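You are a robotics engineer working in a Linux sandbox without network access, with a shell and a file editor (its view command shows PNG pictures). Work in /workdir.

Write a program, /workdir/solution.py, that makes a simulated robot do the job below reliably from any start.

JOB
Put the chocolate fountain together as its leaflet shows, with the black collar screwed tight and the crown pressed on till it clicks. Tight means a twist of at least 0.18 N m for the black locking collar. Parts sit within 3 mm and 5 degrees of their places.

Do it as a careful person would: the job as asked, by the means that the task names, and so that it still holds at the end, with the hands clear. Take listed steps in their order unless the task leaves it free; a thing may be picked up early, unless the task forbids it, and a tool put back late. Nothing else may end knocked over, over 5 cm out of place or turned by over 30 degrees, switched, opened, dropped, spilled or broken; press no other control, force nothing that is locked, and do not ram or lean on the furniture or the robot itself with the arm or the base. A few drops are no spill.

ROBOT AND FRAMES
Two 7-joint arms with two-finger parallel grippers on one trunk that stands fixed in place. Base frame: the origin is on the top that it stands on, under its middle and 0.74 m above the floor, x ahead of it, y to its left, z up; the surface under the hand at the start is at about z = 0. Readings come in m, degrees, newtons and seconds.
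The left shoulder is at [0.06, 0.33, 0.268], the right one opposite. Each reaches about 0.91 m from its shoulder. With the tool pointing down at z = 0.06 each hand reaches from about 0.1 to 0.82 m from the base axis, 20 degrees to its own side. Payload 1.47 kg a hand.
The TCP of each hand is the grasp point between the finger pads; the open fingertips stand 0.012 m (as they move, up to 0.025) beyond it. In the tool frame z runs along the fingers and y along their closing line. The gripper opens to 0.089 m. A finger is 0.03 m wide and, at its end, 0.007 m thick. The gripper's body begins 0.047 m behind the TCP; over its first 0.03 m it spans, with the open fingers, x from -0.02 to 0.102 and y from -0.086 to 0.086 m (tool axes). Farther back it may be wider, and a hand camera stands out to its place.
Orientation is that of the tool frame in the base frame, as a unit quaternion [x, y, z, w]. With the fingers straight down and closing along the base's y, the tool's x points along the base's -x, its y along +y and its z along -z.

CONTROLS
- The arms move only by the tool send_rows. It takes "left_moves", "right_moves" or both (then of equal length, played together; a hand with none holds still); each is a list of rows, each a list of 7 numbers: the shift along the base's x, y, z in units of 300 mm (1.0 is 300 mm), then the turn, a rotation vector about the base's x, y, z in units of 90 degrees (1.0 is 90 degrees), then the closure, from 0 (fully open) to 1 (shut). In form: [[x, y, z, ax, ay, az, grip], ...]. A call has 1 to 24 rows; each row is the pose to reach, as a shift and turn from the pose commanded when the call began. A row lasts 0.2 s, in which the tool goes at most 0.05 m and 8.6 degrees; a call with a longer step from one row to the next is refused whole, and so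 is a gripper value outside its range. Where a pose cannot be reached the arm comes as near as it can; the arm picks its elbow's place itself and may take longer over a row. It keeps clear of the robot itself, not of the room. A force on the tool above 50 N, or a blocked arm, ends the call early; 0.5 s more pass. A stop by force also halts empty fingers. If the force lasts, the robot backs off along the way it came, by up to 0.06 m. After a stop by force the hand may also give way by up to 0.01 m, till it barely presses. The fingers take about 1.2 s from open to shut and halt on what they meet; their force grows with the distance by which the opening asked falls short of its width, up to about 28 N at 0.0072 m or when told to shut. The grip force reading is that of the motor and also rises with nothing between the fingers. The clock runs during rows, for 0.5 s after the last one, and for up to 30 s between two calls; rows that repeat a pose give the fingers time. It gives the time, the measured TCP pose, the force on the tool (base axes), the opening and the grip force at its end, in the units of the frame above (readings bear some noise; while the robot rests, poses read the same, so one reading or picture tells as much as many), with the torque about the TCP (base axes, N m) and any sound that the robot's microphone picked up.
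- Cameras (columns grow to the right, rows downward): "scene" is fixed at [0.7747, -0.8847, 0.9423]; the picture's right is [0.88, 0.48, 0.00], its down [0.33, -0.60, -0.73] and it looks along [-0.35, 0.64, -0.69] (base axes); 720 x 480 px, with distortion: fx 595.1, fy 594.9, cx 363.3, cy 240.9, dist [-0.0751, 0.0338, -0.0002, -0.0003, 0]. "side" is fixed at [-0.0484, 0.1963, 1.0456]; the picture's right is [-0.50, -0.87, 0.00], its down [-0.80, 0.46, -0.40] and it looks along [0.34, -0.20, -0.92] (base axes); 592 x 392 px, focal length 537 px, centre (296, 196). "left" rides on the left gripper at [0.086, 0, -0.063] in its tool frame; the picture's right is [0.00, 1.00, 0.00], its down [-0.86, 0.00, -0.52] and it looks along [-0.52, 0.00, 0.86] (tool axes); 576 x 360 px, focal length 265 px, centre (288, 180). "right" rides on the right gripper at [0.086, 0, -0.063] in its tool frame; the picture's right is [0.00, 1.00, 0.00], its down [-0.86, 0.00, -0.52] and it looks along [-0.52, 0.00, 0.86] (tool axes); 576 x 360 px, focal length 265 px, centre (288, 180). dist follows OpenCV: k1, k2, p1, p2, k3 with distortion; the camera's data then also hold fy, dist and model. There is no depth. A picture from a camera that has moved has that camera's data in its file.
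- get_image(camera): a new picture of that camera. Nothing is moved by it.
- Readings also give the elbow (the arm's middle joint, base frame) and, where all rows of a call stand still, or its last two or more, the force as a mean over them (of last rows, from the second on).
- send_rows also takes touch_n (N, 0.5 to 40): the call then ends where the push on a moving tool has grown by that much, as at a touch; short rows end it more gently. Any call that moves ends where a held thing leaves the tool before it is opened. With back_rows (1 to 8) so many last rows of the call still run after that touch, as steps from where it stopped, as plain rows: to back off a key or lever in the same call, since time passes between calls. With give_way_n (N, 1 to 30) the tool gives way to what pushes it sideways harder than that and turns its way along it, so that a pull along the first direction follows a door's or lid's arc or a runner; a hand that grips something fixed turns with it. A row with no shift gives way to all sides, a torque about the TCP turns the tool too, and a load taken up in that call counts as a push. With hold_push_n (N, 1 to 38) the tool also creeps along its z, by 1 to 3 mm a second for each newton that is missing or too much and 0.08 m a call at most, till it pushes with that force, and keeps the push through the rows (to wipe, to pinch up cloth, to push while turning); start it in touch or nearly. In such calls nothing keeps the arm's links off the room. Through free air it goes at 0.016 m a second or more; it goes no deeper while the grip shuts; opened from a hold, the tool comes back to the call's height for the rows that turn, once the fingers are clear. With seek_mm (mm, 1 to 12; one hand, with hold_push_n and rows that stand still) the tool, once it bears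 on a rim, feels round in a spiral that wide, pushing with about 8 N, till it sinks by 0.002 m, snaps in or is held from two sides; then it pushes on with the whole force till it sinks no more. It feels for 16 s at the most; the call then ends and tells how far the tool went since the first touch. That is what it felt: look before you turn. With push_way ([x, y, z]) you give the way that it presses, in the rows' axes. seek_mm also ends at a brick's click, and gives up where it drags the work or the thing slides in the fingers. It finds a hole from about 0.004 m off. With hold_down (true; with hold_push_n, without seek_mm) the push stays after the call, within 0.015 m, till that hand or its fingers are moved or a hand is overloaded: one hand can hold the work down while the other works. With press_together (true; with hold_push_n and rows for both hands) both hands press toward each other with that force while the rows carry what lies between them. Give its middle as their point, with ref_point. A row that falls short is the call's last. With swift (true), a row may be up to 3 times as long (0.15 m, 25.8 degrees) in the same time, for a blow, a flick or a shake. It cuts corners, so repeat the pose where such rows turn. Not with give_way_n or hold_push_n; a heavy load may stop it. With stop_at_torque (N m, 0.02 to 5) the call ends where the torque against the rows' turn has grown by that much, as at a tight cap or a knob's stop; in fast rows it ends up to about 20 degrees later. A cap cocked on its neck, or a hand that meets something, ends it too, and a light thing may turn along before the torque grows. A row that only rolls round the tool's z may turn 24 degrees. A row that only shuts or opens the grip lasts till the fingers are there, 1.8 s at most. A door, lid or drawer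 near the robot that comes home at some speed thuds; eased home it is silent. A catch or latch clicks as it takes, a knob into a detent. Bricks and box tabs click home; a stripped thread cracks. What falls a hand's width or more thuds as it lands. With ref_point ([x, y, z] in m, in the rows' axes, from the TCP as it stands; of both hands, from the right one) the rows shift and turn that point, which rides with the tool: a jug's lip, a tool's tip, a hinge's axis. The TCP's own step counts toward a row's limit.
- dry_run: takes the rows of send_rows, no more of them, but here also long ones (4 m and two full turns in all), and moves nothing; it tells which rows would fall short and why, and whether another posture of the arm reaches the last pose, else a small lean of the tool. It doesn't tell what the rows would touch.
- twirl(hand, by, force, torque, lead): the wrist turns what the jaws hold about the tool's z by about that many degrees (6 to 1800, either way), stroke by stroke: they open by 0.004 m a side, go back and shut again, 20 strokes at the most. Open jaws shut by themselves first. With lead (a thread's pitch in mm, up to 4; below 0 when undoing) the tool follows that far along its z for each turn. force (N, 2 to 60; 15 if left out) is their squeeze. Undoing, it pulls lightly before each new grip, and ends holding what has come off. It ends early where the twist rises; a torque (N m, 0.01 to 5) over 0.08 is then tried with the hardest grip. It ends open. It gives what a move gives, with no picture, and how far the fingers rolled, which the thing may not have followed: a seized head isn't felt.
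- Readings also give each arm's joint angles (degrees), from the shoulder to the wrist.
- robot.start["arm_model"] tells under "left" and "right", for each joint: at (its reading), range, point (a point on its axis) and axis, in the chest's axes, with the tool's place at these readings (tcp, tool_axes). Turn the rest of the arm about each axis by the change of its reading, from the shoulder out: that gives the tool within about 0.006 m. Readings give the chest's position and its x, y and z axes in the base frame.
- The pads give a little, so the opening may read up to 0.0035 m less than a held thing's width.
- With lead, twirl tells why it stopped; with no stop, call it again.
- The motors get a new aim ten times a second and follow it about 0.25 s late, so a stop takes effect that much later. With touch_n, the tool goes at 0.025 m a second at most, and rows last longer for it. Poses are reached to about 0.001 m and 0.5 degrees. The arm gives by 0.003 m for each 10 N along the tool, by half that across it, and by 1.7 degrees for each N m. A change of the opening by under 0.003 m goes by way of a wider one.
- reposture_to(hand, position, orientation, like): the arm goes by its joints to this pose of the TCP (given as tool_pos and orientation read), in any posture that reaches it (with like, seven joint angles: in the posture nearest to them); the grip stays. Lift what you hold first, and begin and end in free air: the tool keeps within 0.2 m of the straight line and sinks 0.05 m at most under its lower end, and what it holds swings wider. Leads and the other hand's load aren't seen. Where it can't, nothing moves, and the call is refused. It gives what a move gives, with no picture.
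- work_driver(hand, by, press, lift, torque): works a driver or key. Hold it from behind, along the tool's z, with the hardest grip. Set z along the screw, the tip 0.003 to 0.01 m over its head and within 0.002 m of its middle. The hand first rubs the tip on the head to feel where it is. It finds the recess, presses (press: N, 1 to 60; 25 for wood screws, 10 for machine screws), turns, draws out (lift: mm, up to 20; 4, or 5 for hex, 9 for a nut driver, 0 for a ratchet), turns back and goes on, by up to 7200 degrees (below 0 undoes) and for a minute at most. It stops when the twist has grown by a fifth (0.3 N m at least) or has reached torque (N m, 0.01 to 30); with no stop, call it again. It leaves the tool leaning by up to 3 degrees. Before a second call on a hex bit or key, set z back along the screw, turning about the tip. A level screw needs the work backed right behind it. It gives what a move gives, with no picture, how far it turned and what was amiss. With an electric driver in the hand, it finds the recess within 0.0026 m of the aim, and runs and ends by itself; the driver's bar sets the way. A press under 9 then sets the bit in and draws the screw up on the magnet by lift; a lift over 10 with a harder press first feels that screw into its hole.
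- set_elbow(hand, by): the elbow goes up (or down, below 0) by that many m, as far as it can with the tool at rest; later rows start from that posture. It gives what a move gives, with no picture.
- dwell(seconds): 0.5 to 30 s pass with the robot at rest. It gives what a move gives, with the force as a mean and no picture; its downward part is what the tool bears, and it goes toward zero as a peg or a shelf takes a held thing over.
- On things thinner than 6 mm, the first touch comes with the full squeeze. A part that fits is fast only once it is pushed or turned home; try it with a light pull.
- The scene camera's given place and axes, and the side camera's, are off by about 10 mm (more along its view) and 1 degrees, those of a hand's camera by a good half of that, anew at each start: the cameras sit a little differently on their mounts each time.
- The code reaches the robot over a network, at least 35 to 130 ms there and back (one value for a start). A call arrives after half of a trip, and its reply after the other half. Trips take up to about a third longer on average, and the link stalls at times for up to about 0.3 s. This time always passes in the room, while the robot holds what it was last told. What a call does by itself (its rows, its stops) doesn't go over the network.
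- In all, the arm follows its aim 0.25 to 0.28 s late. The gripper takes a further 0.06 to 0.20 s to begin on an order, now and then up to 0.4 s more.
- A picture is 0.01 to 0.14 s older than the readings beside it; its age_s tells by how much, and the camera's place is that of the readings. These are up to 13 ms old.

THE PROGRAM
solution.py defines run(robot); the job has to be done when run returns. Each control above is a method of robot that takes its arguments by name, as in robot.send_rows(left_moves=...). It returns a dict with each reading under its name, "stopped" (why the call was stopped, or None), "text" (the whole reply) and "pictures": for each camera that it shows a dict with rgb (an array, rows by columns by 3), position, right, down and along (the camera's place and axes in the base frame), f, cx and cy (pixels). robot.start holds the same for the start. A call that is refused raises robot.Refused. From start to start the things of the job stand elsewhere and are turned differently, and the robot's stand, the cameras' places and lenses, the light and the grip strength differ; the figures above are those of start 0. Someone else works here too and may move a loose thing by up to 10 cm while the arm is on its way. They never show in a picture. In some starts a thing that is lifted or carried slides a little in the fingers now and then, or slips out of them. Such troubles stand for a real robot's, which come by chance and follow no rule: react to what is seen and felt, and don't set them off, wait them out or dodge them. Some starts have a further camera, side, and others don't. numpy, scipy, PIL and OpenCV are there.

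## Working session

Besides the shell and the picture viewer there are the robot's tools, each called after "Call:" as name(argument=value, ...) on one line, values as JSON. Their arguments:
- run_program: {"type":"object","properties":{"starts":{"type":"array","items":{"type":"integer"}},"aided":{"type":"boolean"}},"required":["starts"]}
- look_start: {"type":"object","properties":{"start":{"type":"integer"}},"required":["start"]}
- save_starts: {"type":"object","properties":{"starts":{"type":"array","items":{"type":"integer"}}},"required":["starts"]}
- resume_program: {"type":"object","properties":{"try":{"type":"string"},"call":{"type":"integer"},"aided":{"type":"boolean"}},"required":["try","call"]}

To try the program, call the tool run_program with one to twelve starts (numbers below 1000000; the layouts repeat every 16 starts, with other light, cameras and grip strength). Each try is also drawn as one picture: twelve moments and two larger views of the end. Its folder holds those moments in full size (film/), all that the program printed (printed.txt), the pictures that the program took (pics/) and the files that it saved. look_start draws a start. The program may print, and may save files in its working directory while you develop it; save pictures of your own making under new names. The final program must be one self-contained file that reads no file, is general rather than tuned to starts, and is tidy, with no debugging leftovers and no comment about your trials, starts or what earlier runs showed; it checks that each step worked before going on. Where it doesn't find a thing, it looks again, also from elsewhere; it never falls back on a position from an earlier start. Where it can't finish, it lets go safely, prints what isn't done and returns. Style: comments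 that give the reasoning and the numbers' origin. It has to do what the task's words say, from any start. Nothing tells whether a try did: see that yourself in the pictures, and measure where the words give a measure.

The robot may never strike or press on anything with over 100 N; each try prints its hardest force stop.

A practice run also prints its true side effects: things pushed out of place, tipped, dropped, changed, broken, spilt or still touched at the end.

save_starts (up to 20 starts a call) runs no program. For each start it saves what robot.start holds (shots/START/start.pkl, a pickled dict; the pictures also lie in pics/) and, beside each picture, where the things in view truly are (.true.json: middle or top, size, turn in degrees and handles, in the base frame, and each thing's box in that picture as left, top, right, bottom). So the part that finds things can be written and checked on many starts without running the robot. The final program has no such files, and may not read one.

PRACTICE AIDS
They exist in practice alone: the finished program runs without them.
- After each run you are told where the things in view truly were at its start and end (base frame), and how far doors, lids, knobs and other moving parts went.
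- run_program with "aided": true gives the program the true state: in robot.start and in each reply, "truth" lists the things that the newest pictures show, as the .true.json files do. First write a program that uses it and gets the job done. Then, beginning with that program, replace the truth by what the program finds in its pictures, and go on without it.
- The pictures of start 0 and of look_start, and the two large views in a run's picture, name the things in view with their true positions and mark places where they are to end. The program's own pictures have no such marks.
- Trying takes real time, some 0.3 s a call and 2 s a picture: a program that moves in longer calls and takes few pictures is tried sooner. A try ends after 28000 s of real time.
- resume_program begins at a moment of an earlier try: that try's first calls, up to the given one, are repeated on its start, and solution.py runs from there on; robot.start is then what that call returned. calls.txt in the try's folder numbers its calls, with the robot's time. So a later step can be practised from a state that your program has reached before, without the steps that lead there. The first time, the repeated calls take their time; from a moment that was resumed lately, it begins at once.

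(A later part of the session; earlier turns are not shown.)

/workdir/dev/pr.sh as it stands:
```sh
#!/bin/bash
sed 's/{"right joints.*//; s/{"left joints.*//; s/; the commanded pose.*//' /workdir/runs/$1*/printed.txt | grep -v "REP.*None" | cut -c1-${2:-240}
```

Call:
run_program(starts=[188,189,190,191,192,193,199,200,201,202,203,204], aided=false)

```text
start 188: the program ran to its end; ended at 750 s after 368 calls; force stops 0; side effects: none; picture: runs/056_start188/film.png
truly, at the start (base frame, m): red sealing ring middle [0.27, 0.127, 0.019], turned -90.0 degrees; steel chocolate basin middle [0.43, 0.202, 0.026], turned -90.0 degrees; cream auger middle [0.275, -0.108, 0.073], turned -90.0 degrees; stepped steel tower middle [0.078, -0.073, 0.021], turned 83.0 degrees; large steel tier middle [0.45, -0.173, 0.025], turned -90.0 degrees; medium steel tier middle [0.445, -0.326, 0.024], turned -90.0 degrees; small steel tier middle [0.197, -0.281, 0.021], turned 66.0 degrees; black locking collar middle [0.166, -0.017, 0.008], turned -95.0 degrees; brown crown cup middle [0.219, 0.238, 0.021], turned -22.0 degrees; chocolate fountain base middle [0.38, 0.002, 0.069], turned -90.0 degrees; chocolate fountain leaflet middle [0.645, 0.03, 0.133], turned -90.0 degrees; teal fountain board middle [0.375, 0.002, 0.011], turned -90.0 degrees
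truly, at the end (base frame, m): red sealing ring middle [0.384, 0.003, 0.087], turned -123.0 degrees; steel chocolate basin middle [0.385, 0.003, 0.106], turned -93.0 degrees; cream auger middle [0.384, 0.002, 0.173], turned -91.0 degrees; stepped steel tower middle [0.384, 0.002, 0.168], turned 86.0 degrees; large steel tier middle [0.384, 0.001, 0.138], turned -75.0 degrees; medium steel tier middle [0.384, 0.002, 0.177], turned -87.0 degrees; small steel tier middle [0.384, 0.002, 0.212], turned 93.0 degrees; black locking collar middle [0.385, 0.002, 0.1], turned -140.0 degrees; brown crown cup middle [0.384, 0.002, 0.243], turned -53.0 degrees
While fitting the small tier: the fingers closed to 0 mm on the small tier.
The fountain is put together: the collar is tight and the crown has clicked.

start 189: the program ran to its end; ended at 619 s after 309 calls; force stops 0; side effects: none; picture: runs/056_start189/film.png
truly, at the start (base frame, m): red sealing ring middle [0.27, 0.127, 0.019], turned -90.0 degrees; steel chocolate basin middle [0.43, 0.202, 0.026], turned -90.0 degrees; cream auger middle [0.275, -0.108, 0.073], turned -90.0 degrees; stepped steel tower middle [0.066, -0.183, 0.022], turned 96.0 degrees; large steel tier middle [0.45, -0.173, 0.025], turned -90.0 degrees; medium steel tier middle [0.445, -0.326, 0.024], turned -90.0 degrees; small steel tier middle [0.234, -0.319, 0.023], turned 167.0 degrees; black locking collar middle [0.245, 0.23, 0.017], turned -49.0 degrees; brown crown cup middle [0.239, 0.369, 0.021], turned 2.0 degrees; chocolate fountain base middle [0.38, 0.002, 0.069], turned -90.0 degrees; teal fountain board middle [0.375, 0.002, 0.011], turned -90.0 degrees; chocolate fountain leaflet middle [0.644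, 0.002, 0.133], turned -90.0 degrees
truly, at the end (base frame, m): red sealing ring middle [0.385, 0.002, 0.087], turned -107.0 degrees; steel chocolate basin middle [0.385, 0.003, 0.106], turned -77.0 degrees; cream auger middle [0.386, 0.002, 0.173], turned -89.0 degrees; stepped steel tower middle [0.385, 0.003, 0.168], turned -110.0 degrees; large steel tier middle [0.385, 0.003, 0.138], turned -75.0 degrees; medium steel tier middle [0.385, 0.003, 0.177], turned -76.0 degrees; small steel tier middle [0.385, 0.003, 0.212], turned 77.0 degrees; black locking collar middle [0.385, 0.002, 0.1], turned -109.0 degrees; brown crown cup middle [0.385, 0.003, 0.243], turned 46.0 degrees
The fountain is put together: the collar is tight and the crown has clicked.

start 190: the program ran to its end; ended at 664 s after 338 calls; force stops 0; side effects: none; picture: runs/056_start190/film.png
truly, at the start (base frame, m): red sealing ring middle [0.22, 0.177, 0.019], turned -90.0 degrees; steel chocolate basin middle [0.38, 0.252, 0.026], turned -90.0 degrees; cream auger middle [0.225, -0.058, 0.073], turned -90.0 degrees; stepped steel tower middle [0.033, -0.141, 0.021], turned 94.0 degrees; large steel tier middle [0.4, -0.123, 0.025], turned -90.0 degrees; medium steel tier middle [0.395, -0.276, 0.024], turned -90.0 degrees; small steel tier middle [0.185, -0.287, 0.023], turned -62.0 degrees; black locking collar middle [0.109, 0.066, 0.008], turned -151.0 degrees; brown crown cup middle [0.151, 0.254, 0.019], turned 83.0 degrees; chocolate fountain base middle [0.33, 0.052, 0.069], turned -90.0 degrees; teal fountain board middle [0.325, 0.052, 0.011], turned -90.0 degrees; chocolate fountain leaflet middle [0.599, 0.047, 0.133], turned -90.0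 degrees
truly, at the end (base frame, m): red sealing ring middle [0.336, 0.051, 0.087], turned -112.0 degrees; steel chocolate basin middle [0.336, 0.052, 0.106], turned -91.0 degrees; cream auger middle [0.335, 0.051, 0.173], turned -74.0 degrees; stepped steel tower middle [0.336, 0.051, 0.168], turned -72.0 degrees; large steel tier middle [0.335, 0.051, 0.138], turned -97.0 degrees; medium steel tier middle [0.336, 0.051, 0.177], turned -62.0 degrees; small steel tier middle [0.336, 0.051, 0.212], turned -92.0 degrees; black locking collar middle [0.335, 0.051, 0.1], turned 152.0 degrees; brown crown cup middle [0.336, 0.051, 0.243], turned 99.0 degrees
While fitting the large tier: the large tier is not where it was.
The fountain is put together: the collar is tight and the crown has clicked.

start 191: the program ran to its end; ended at 619 s after 313 calls; force stops 0; side effects: none; picture: runs/056_start191/film.png
truly, at the start (base frame, m): red sealing ring middle [0.27, 0.077, 0.019], turned -90.0 degrees; steel chocolate basin middle [0.43, 0.152, 0.026], turned -90.0 degrees; cream auger middle [0.275, -0.158, 0.073], turned -90.0 degrees; stepped steel tower middle [0.221, -0.245, 0.084], turned -20.0 degrees; large steel tier middle [0.45, -0.223, 0.025], turned -90.0 degrees; medium steel tier middle [0.445, -0.376, 0.024], turned -90.0 degrees; small steel tier middle [0.238, -0.375, 0.023], turned -175.0 degrees; black locking collar middle [0.155, -0.133, 0.008], turned -34.0 degrees; brown crown cup middle [0.172, 0.056, 0.012], turned -83.0 degrees; chocolate fountain base middle [0.38, -0.048, 0.069], turned -90.0 degrees; chocolate fountain leaflet middle [0.644, -0.048, 0.133], turned -90.0 degrees; teal fountain board middle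 [0.375, -0.048, 0.011], turned -90.0 degrees
truly, at the end (base frame, m): red sealing ring middle [0.384, -0.048, 0.087], turned -119.0 degrees; steel chocolate basin middle [0.385, -0.047, 0.106], turned -89.0 degrees; cream auger middle [0.385, -0.047, 0.173], turned -75.0 degrees; stepped steel tower middle [0.386, -0.047, 0.168], turned -79.0 degrees; large steel tier middle [0.386, -0.046, 0.138], turned -75.0 degrees; medium steel tier middle [0.385, -0.047, 0.177], turned -75.0 degrees; small steel tier middle [0.386, -0.047, 0.212], turned 114.0 degrees; black locking collar middle [0.385, -0.048, 0.1], turned 2.0 degrees; brown crown cup middle [0.386, -0.047, 0.243], turned -142.0 degrees
While fitting the small tier: the left arm fell short: None.
The fountain is put together: the collar is tight and the crown has clicked.

start 192: the program ran to its end; ended at 604 s after 302 calls; force stops 0; side effects: none; picture: runs/056_start192/film.png
truly, at the start (base frame, m): red sealing ring middle [0.27, 0.127, 0.019], turned -90.0 degrees; steel chocolate basin middle [0.43, 0.202, 0.026], turned -90.0 degrees; cream auger middle [0.275, -0.108, 0.073], turned -90.0 degrees; stepped steel tower middle [0.075, -0.118, 0.021], turned 91.0 degrees; large steel tier middle [0.45, -0.173, 0.025], turned -90.0 degrees; medium steel tier middle [0.445, -0.326, 0.024], turned -90.0 degrees; small steel tier middle [0.3, -0.313, 0.023], turned -90.0 degrees; black locking collar middle [0.195, 0.092, 0.012], turned 161.0 degrees; brown crown cup middle [0.231, 0.368, 0.021], turned -109.0 degrees; chocolate fountain base middle [0.38, 0.002, 0.069], turned -90.0 degrees; teal fountain board middle [0.375, 0.002, 0.011], turned -90.0 degrees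; chocolate fountain leaflet middle [0.644, 0.002, 0.133], turned -90.0 degrees
truly, at the end (base frame, m): red sealing ring middle [0.385, 0.002, 0.087], turned -106.0 degrees; steel chocolate basin middle [0.386, 0.002, 0.106], turned -107.0 degrees; cream auger middle [0.385, 0.002, 0.173], turned -74.0 degrees; stepped steel tower middle [0.384, 0.001, 0.168], turned -26.0 degrees; large steel tier middle [0.384, 0.001, 0.138], turned -75.0 degrees; medium steel tier middle [0.384, 0.001, 0.177], turned -74.0 degrees; small steel tier middle [0.384, 0.001, 0.212], turned -59.0 degrees; black locking collar middle [0.385, 0.002, 0.1], turned 89.0 degrees; brown crown cup middle [0.384, 0.001, 0.243], turned -76.0 degrees
The fountain is put together: the collar is tight and the crown has clicked.

start 193: the program ran to its end; ended at 672 s after 334 calls; force stops 0; side effects: none; picture: runs/056_start193/film.png
truly, at the start (base frame, m): red sealing ring middle [0.22, 0.177, 0.019], turned -90.0 degrees; steel chocolate basin middle [0.38, 0.252, 0.026], turned -90.0 degrees; cream auger middle [0.225, -0.058, 0.073], turned -90.0 degrees; stepped steel tower middle [0.026, -0.071, 0.021], turned -94.0 degrees; large steel tier middle [0.4, -0.123, 0.025], turned -90.0 degrees; medium steel tier middle [0.395, -0.276, 0.024], turned -90.0 degrees; small steel tier middle [0.15, -0.178, 0.021], turned 94.0 degrees; black locking collar middle [0.041, 0.209, 0.008], turned 65.0 degrees; brown crown cup middle [0.187, 0.067, 0.021], turned 78.0 degrees; chocolate fountain base middle [0.33, 0.052, 0.069], turned -90.0 degrees; chocolate fountain leaflet middle [0.594, 0.052, 0.133], turned -90.0 degrees; teal fountain board middle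 [0.325, 0.052, 0.011], turned -90.0 degrees
truly, at the end (base frame, m): red sealing ring middle [0.335, 0.051, 0.087], turned -121.0 degrees; steel chocolate basin middle [0.335, 0.052, 0.106], turned -91.0 degrees; cream auger middle [0.336, 0.052, 0.173], turned -77.0 degrees; stepped steel tower middle [0.336, 0.052, 0.168], turned -116.0 degrees; large steel tier middle [0.336, 0.053, 0.138], turned -75.0 degrees; medium steel tier middle [0.336, 0.052, 0.177], turned -47.0 degrees; small steel tier middle [0.336, 0.052, 0.212], turned 95.0 degrees; black locking collar middle [0.335, 0.052, 0.1], turned -69.0 degrees; brown crown cup middle [0.336, 0.052, 0.243], turned 62.0 degrees
The fountain is put together: the collar is tight and the crown has clicked.

start 199: the program ran to its end; ended at 600 s after 289 calls; force stops 0; side effects: none; picture: runs/056_start199/film.png
truly, at the start (base frame, m): red sealing ring middle [0.27, 0.127, 0.019], turned -90.0 degrees; steel chocolate basin middle [0.43, 0.202, 0.026], turned -90.0 degrees; cream auger middle [0.275, -0.108, 0.073], turned -90.0 degrees; stepped steel tower middle [0.064, -0.172, 0.021], turned 97.0 degrees; large steel tier middle [0.45, -0.173, 0.025], turned -90.0 degrees; medium steel tier middle [0.445, -0.326, 0.024], turned -90.0 degrees; small steel tier middle [0.2, -0.281, 0.021], turned -26.0 degrees; black locking collar middle [0.179, 0.179, 0.008], turned -8.0 degrees; brown crown cup middle [0.224, 0.333, 0.021], turned -114.0 degrees; chocolate fountain base middle [0.38, 0.002, 0.069], turned -90.0 degrees; teal fountain board middle [0.375, 0.002, 0.011], turned -90.0 degrees; chocolate fountain leaflet middle [0.645, 0.016, 0.133], turned -90.0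 degrees
truly, at the end (base frame, m): red sealing ring middle [0.385, 0.002, 0.087], turned -121.0 degrees; steel chocolate basin middle [0.385, 0.003, 0.106], turned -91.0 degrees; cream auger middle [0.385, 0.001, 0.173], turned -76.0 degrees; stepped steel tower middle [0.384, 0.002, 0.168], turned 80.0 degrees; large steel tier middle [0.384, 0.003, 0.138], turned -76.0 degrees; medium steel tier middle [0.385, 0.002, 0.177], turned -75.0 degrees; small steel tier middle [0.384, 0.002, 0.212], turned -26.0 degrees; black locking collar middle [0.385, 0.002, 0.1], turned -38.0 degrees; brown crown cup middle [0.384, 0.002, 0.243], turned -70.0 degrees
The fountain is put together: the collar is tight and the crown has clicked.

start 200: the program ran to its end; ended at 721 s after 334 calls; force stops 0; side effects: none; picture: runs/056_start200/film.png
truly, at the start (base frame, m): red sealing ring middle [0.27, 0.177, 0.019], turned -90.0 degrees; steel chocolate basin middle [0.43, 0.252, 0.026], turned -90.0 degrees; cream auger middle [0.275, -0.058, 0.073], turned -90.0 degrees; stepped steel tower middle [0.071, -0.163, 0.022], turned -94.0 degrees; large steel tier middle [0.45, -0.123, 0.025], turned -90.0 degrees; medium steel tier middle [0.445, -0.276, 0.024], turned -90.0 degrees; small steel tier middle [0.218, -0.307, 0.023], turned 55.0 degrees; black locking collar middle [0.2, 0.393, 0.013], turned -168.0 degrees; brown crown cup middle [0.2, 0.293, 0.018], turned -90.0 degrees; chocolate fountain base middle [0.38, 0.052, 0.069], turned -90.0 degrees; teal fountain board middle [0.375, 0.052, 0.011], turned -90.0 degrees; chocolate fountain leaflet middle [0.644, 0.052, 0.133], turned -90.0 degrees
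truly, at the end (base frame, m): red sealing ring middle [0.385, 0.051, 0.087], turned -108.0 degrees; steel chocolate basin middle [0.386, 0.052, 0.106], turned -126.0 degrees; cream auger middle [0.385, 0.051, 0.173], turned -75.0 degrees; stepped steel tower middle [0.384, 0.052, 0.168], turned 170.0 degrees; large steel tier middle [0.384, 0.052, 0.138], turned -62.0 degrees; medium steel tier middle [0.384, 0.051, 0.177], turned -90.0 degrees; small steel tier middle [0.384, 0.051, 0.212], turned -21.0 degrees; black locking collar middle [0.385, 0.051, 0.1], turned -64.0 degrees; brown crown cup middle [0.384, 0.052, 0.243], turned -105.0 degrees
While fitting the tower: the left arm finds no free way.
The fountain is put together: the collar is tight and the crown has clicked.

start 201: the program ran to its end; ended at 622 s after 301 calls; force stops 0; side effects: none; picture: runs/056_start201/film.png
truly, at the start (base frame, m): red sealing ring middle [0.27, 0.127, 0.019], turned -90.0 degrees; steel chocolate basin middle [0.43, 0.202, 0.026], turned -90.0 degrees; cream auger middle [0.275, -0.108, 0.073], turned -90.0 degrees; stepped steel tower middle [0.109, -0.118, 0.022], turned -102.0 degrees; large steel tier middle [0.45, -0.173, 0.025], turned -90.0 degrees; medium steel tier middle [0.445, -0.326, 0.024], turned -90.0 degrees; small steel tier middle [0.189, -0.071, 0.02], turned -69.0 degrees; black locking collar middle [0.184, 0.144, 0.008], turned -130.0 degrees; brown crown cup middle [0.213, 0.299, 0.021], turned 124.0 degrees; chocolate fountain base middle [0.38, 0.002, 0.069], turned -90.0 degrees; chocolate fountain leaflet middle [0.644, 0.002, 0.133], turned -90.0 degrees; teal fountain board middle [0.375, 0.002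, 0.011], turned -90.0 degrees
truly, at the end (base frame, m): red sealing ring middle [0.385, 0.001, 0.087], turned -119.0 degrees; steel chocolate basin middle [0.385, 0.003, 0.106], turned -104.0 degrees; cream auger middle [0.385, 0.002, 0.173], turned -72.0 degrees; stepped steel tower middle [0.385, 0.003, 0.168], turned 27.0 degrees; large steel tier middle [0.385, 0.003, 0.138], turned -75.0 degrees; medium steel tier middle [0.385, 0.003, 0.177], turned -76.0 degrees; small steel tier middle [0.385, 0.003, 0.212], turned -24.0 degrees; black locking collar middle [0.385, 0.002, 0.1], turned -143.0 degrees; brown crown cup middle [0.385, 0.003, 0.243], turned 155.0 degrees
The fountain is put together: the collar is tight and the crown has clicked.

start 202: the program ran to its end; ended at 607 s after 295 calls; force stops 0; side effects: none; picture: runs/056_start202/film.png
truly, at the start (base frame, m): red sealing ring middle [0.27, 0.127, 0.019], turned -90.0 degrees; steel chocolate basin middle [0.43, 0.202, 0.026], turned -90.0 degrees; cream auger middle [0.275, -0.108, 0.073], turned -90.0 degrees; stepped steel tower middle [0.233, -0.217, 0.084], turned -115.0 degrees; large steel tier middle [0.45, -0.173, 0.025], turned -90.0 degrees; medium steel tier middle [0.445, -0.326, 0.024], turned -90.0 degrees; small steel tier middle [0.215, -0.36, 0.023], turned -134.0 degrees; black locking collar middle [0.143, 0.046, 0.008], turned 5.0 degrees; brown crown cup middle [0.234, 0.352, 0.021], turned -148.0 degrees; chocolate fountain base middle [0.38, 0.002, 0.069], turned -90.0 degrees; teal fountain board middle [0.375, 0.002, 0.011], turned -90.0 degrees; chocolate fountain leaflet middle [0.644, 0.002, 0.133], turned -90.0 degrees
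truly, at the end (base frame, m): red sealing ring middle [0.385, 0.003, 0.087], turned -121.0 degrees; steel chocolate basin middle [0.385, 0.003, 0.106], turned -106.0 degrees; cream auger middle [0.385, 0.003, 0.173], turned -59.0 degrees; stepped steel tower middle [0.385, 0.003, 0.168], turned -100.0 degrees; large steel tier middle [0.385, 0.004, 0.138], turned -75.0 degrees; medium steel tier middle [0.385, 0.003, 0.177], turned -75.0 degrees; small steel tier middle [0.385, 0.003, 0.212], turned -179.0 degrees; black locking collar middle [0.385, 0.002, 0.1], turned -66.0 degrees; brown crown cup middle [0.385, 0.003, 0.243], turned -104.0 degrees
The fountain is put together: the collar is tight and the crown has clicked.

start 203: the program ran to its end; ended at 663 s after 326 calls; force stops 0; side effects: none; picture: runs/056_start203/film.png
truly, at the start (base frame, m): red sealing ring middle [0.27, 0.077, 0.019], turned -90.0 degrees; steel chocolate basin middle [0.43, 0.152, 0.026], turned -90.0 degrees; cream auger middle [0.275, -0.158, 0.073], turned -90.0 degrees; stepped steel tower middle [0.252, -0.38, 0.084], turned -126.0 degrees; large steel tier middle [0.45, -0.223, 0.025], turned -90.0 degrees; medium steel tier middle [0.445, -0.376, 0.024], turned -90.0 degrees; small steel tier middle [0.181, -0.057, 0.019], turned 171.0 degrees; black locking collar middle [0.123, 0.106, 0.008], turned -63.0 degrees; brown crown cup middle [0.196, 0.253, 0.017], turned 3.0 degrees; chocolate fountain base middle [0.38, -0.048, 0.069], turned -90.0 degrees; teal fountain board middle [0.375, -0.048, 0.011], turned -90.0 degrees; chocolate fountain leaflet middle [0.644, -0.048, 0.133], turned -90.0 degrees
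truly, at the end (base frame, m): red sealing ring middle [0.384, -0.048, 0.087], turned -121.0 degrees; steel chocolate basin middle [0.385, -0.047, 0.106], turned -90.0 degrees; cream auger middle [0.384, -0.048, 0.173], turned -60.0 degrees; stepped steel tower middle [0.384, -0.047, 0.168], turned -36.0 degrees; large steel tier middle [0.384, -0.047, 0.138], turned -61.0 degrees; medium steel tier middle [0.384, -0.047, 0.177], turned -75.0 degrees; small steel tier middle [0.384, -0.048, 0.212], turned 125.0 degrees; black locking collar middle [0.385, -0.048, 0.1], turned -104.0 degrees; brown crown cup middle [0.384, -0.047, 0.243], turned 3.0 degrees
The fountain is put together: the collar is tight and the crown has clicked.

start 204: the program ran to its end; ended at 629 s after 306 calls; force stops 0; side effects: none; picture: runs/056_start204/film.png
truly, at the start (base frame, m): red sealing ring middle [0.27, 0.127, 0.019], turned -90.0 degrees; steel chocolate basin middle [0.43, 0.202, 0.026], turned -90.0 degrees; cream auger middle [0.275, -0.108, 0.073], turned -90.0 degrees; stepped steel tower middle [0.078, -0.073, 0.021], turned 83.0 degrees; large steel tier middle [0.45, -0.173, 0.025], turned -90.0 degrees; medium steel tier middle [0.445, -0.326, 0.024], turned -90.0 degrees; small steel tier middle [0.197, -0.281, 0.021], turned 66.0 degrees; black locking collar middle [0.166, -0.017, 0.008], turned -95.0 degrees; brown crown cup middle [0.219, 0.238, 0.021], turned -22.0 degrees; chocolate fountain base middle [0.38, 0.002, 0.069], turned -90.0 degrees; teal fountain board middle [0.375, 0.002, 0.011], turned -90.0 degrees; chocolate fountain leaflet middle [0.645, 0.03, 0.133], turned -90.0 degrees
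truly, at the end (base frame, m): red sealing ring middle [0.385, 0.003, 0.087], turned -122.0 degrees; steel chocolate basin middle [0.385, 0.003, 0.106], turned -107.0 degrees; cream auger middle [0.385, 0.003, 0.173], turned -47.0 degrees; stepped steel tower middle [0.385, 0.003, 0.168], turned 108.0 degrees; large steel tier middle [0.385, 0.003, 0.138], turned -75.0 degrees; medium steel tier middle [0.385, 0.003, 0.177], turned -60.0 degrees; small steel tier middle [0.385, 0.003, 0.212], turned 62.0 degrees; black locking collar middle [0.384, 0.003, 0.1], turned -133.0 degrees; brown crown cup middle [0.385, 0.003, 0.243], turned -82.0 degrees
The fountain is put together: the collar is tight and the crown has clicked.
```

```bash
cd /workdir && cmp solution.py runs/056_start204/solution.py && cmp solution.py runs/054_start171/solution.py && echo same-file; grep -H "While" runs/05[46]_*/printed.txt | sed 's#runs/##; s#/printed.txt##'; grep -l "put together" runs/05[46]_*/printed.txt | wc -l; grep -n "fell short" -B12 -A3 solution.py | cut -c1-150; sed -n '255,290p' runs/056_start191/calls.txt | tr '\n' ';'
```

```text
same-file
054_start173:While fitting the tower: the left arm finds no free way.
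054_start173:While fitting the tower: the tower lies otherwise than it seemed.
054_start174:While fitting the medium tier: the part slipped out of the fingers.
054_start174:While fitting the small tier: the part slipped out of the fingers.
054_start174:While fitting the small tier: the part slipped out of the fingers.
054_start174:While fitting the crown: reposture_to was refused: it found no way there; nothing moved.
054_start177:While fitting the tower: the fingers closed to 41 mm on the tower.
054_start177:While fitting the medium tier: the part slipped out of the fingers.
054_start178:While fitting the tower: the part slipped out of the fingers.
054_start178:While fitting the tower: the tower lies otherwise than it seemed.
054_start178:While fitting the tower: reposture_to was refused: it found no way there; nothing moved.
054_start178:While fitting the medium tier: the part slipped out of the fingers.
054_start178:While fitting the small tier: the part slipped out of the fingers.
054_start179:While fitting the basin: the basin is not where it was.
054_start181:While fitting the tower: the fingers closed to 40 mm on the tower.
054_start182:While fitting the tower: the part slipped out of the fingers.
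054_start182:While fitting the tower: the part slipped out of the fingers.
056_start188:While fitting the small tier: the fingers closed to 0 mm on the small tier.
056_start190:While fitting the large tier: the large tier is not where it was.
056_start191:While fitting the small tier: the left arm fell short: None.
056_start200:While fitting the tower: the left arm finds no free way.
24
1253-    def shift(self, shifts, **options):
1254-        return self.rows([(shift, np.zeros(3)) for shift in shifts], **options)
1255-
1256-    def wrench(self, about):
1257-        """After rows that ended at rest: the force on the tool, and the torque about a point."""
1258-        force = self.reading("mean force")
1259-        return force, self.reading("wrist_torque") + np.cross(self.tool.p - about, force)
1260-
1261-    def go(self, tool):
1262-        """Move through free air, where nothing should stop the arm."""
1263-        stopped = self.move(tool)
1264-        if np.linalg.norm(self.tool.p - tool.p) > 0.006:
1265:            raise Trouble("the %s arm fell short: %s" % (self.hand, stopped))
1266-
1267-    def back_off(self):
1268-        """Draw the hand back along its fingers, else up, till it is 2 cm clear of all things."""
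255 515.2 s send_rows;256 516.7 s reposture_to;257 519.7 s send_rows;258 521.0 s send_rows;259 522.2 s send_rows;260 522.6 s get_image;261 524.9 s reposture_to;262 526.3 s reposture_to;263 530.3 s reposture_to;264 532.0 s send_rows;265 532.4 s get_image;266 533.7 s send_rows;267 535.6 s send_rows;268 537.5 s send_rows;269 538.7 s send_rows;270 540.0 s reposture_to;271 542.7 s send_rows;272 544.9 s send_rows;273 545.2 s get_image;274 547.8 s reposture_to;275 550.1 s reposture_to;276 551.4 s send_rows;277 552.5 s send_rows;278 555.7 s send_rows;279 557.3 s send_rows;280 559.4 s send_rows;281 561.6 s send_rows;282 565.6 s send_rows;283 567.0 s send_rows;284 568.4 s send_rows;285 568.7 s get_image;286 570.9 s reposture_to;287 573.0 s reposture_to;288 578.4 s reposture_to;289 580.7 s reposture_to;290 582.6 s send_rows;
```

View /workdir/runs/056_start191/film.png

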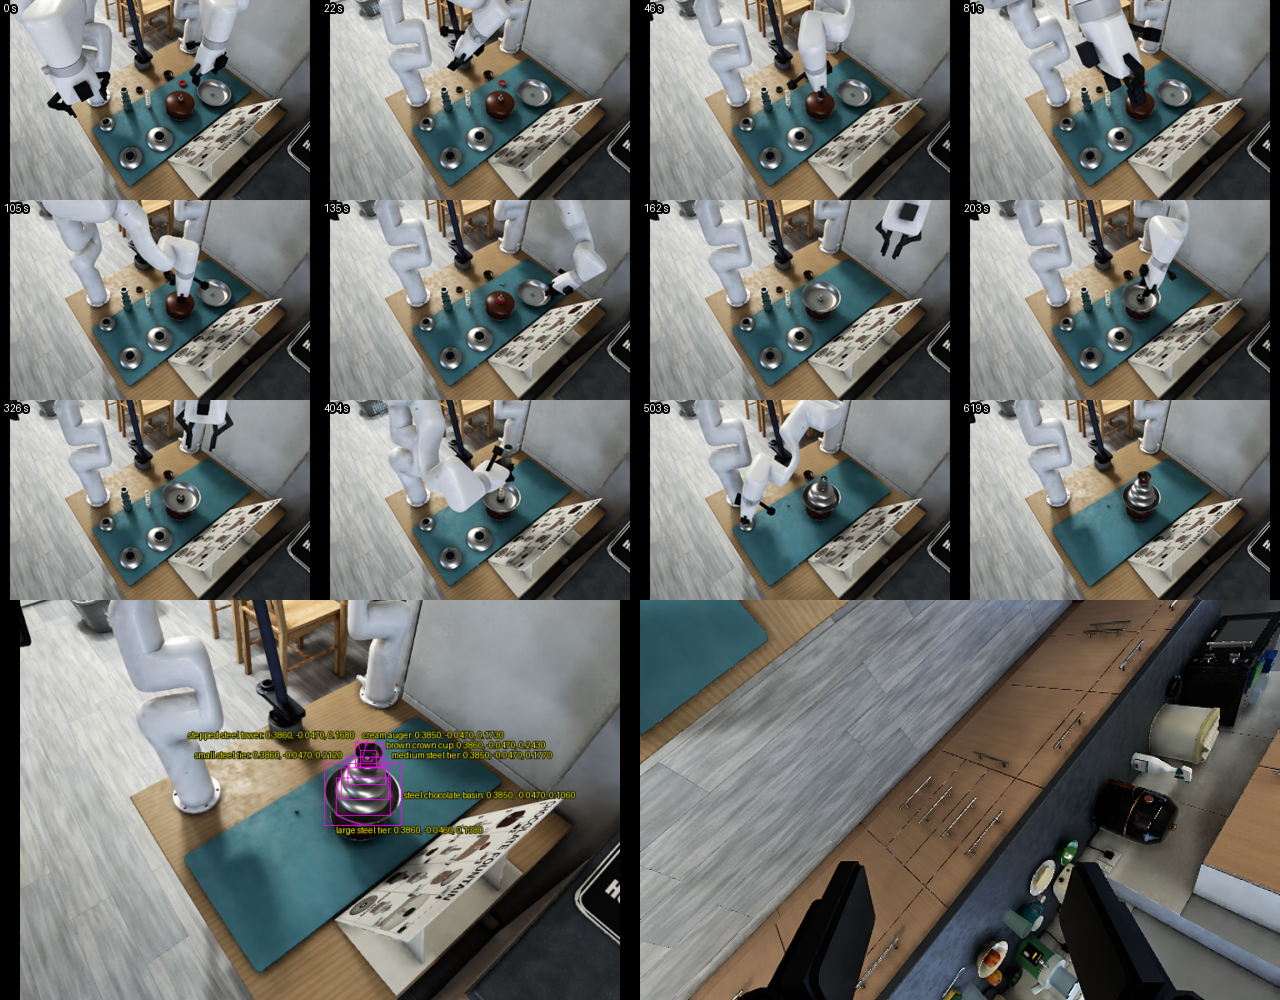

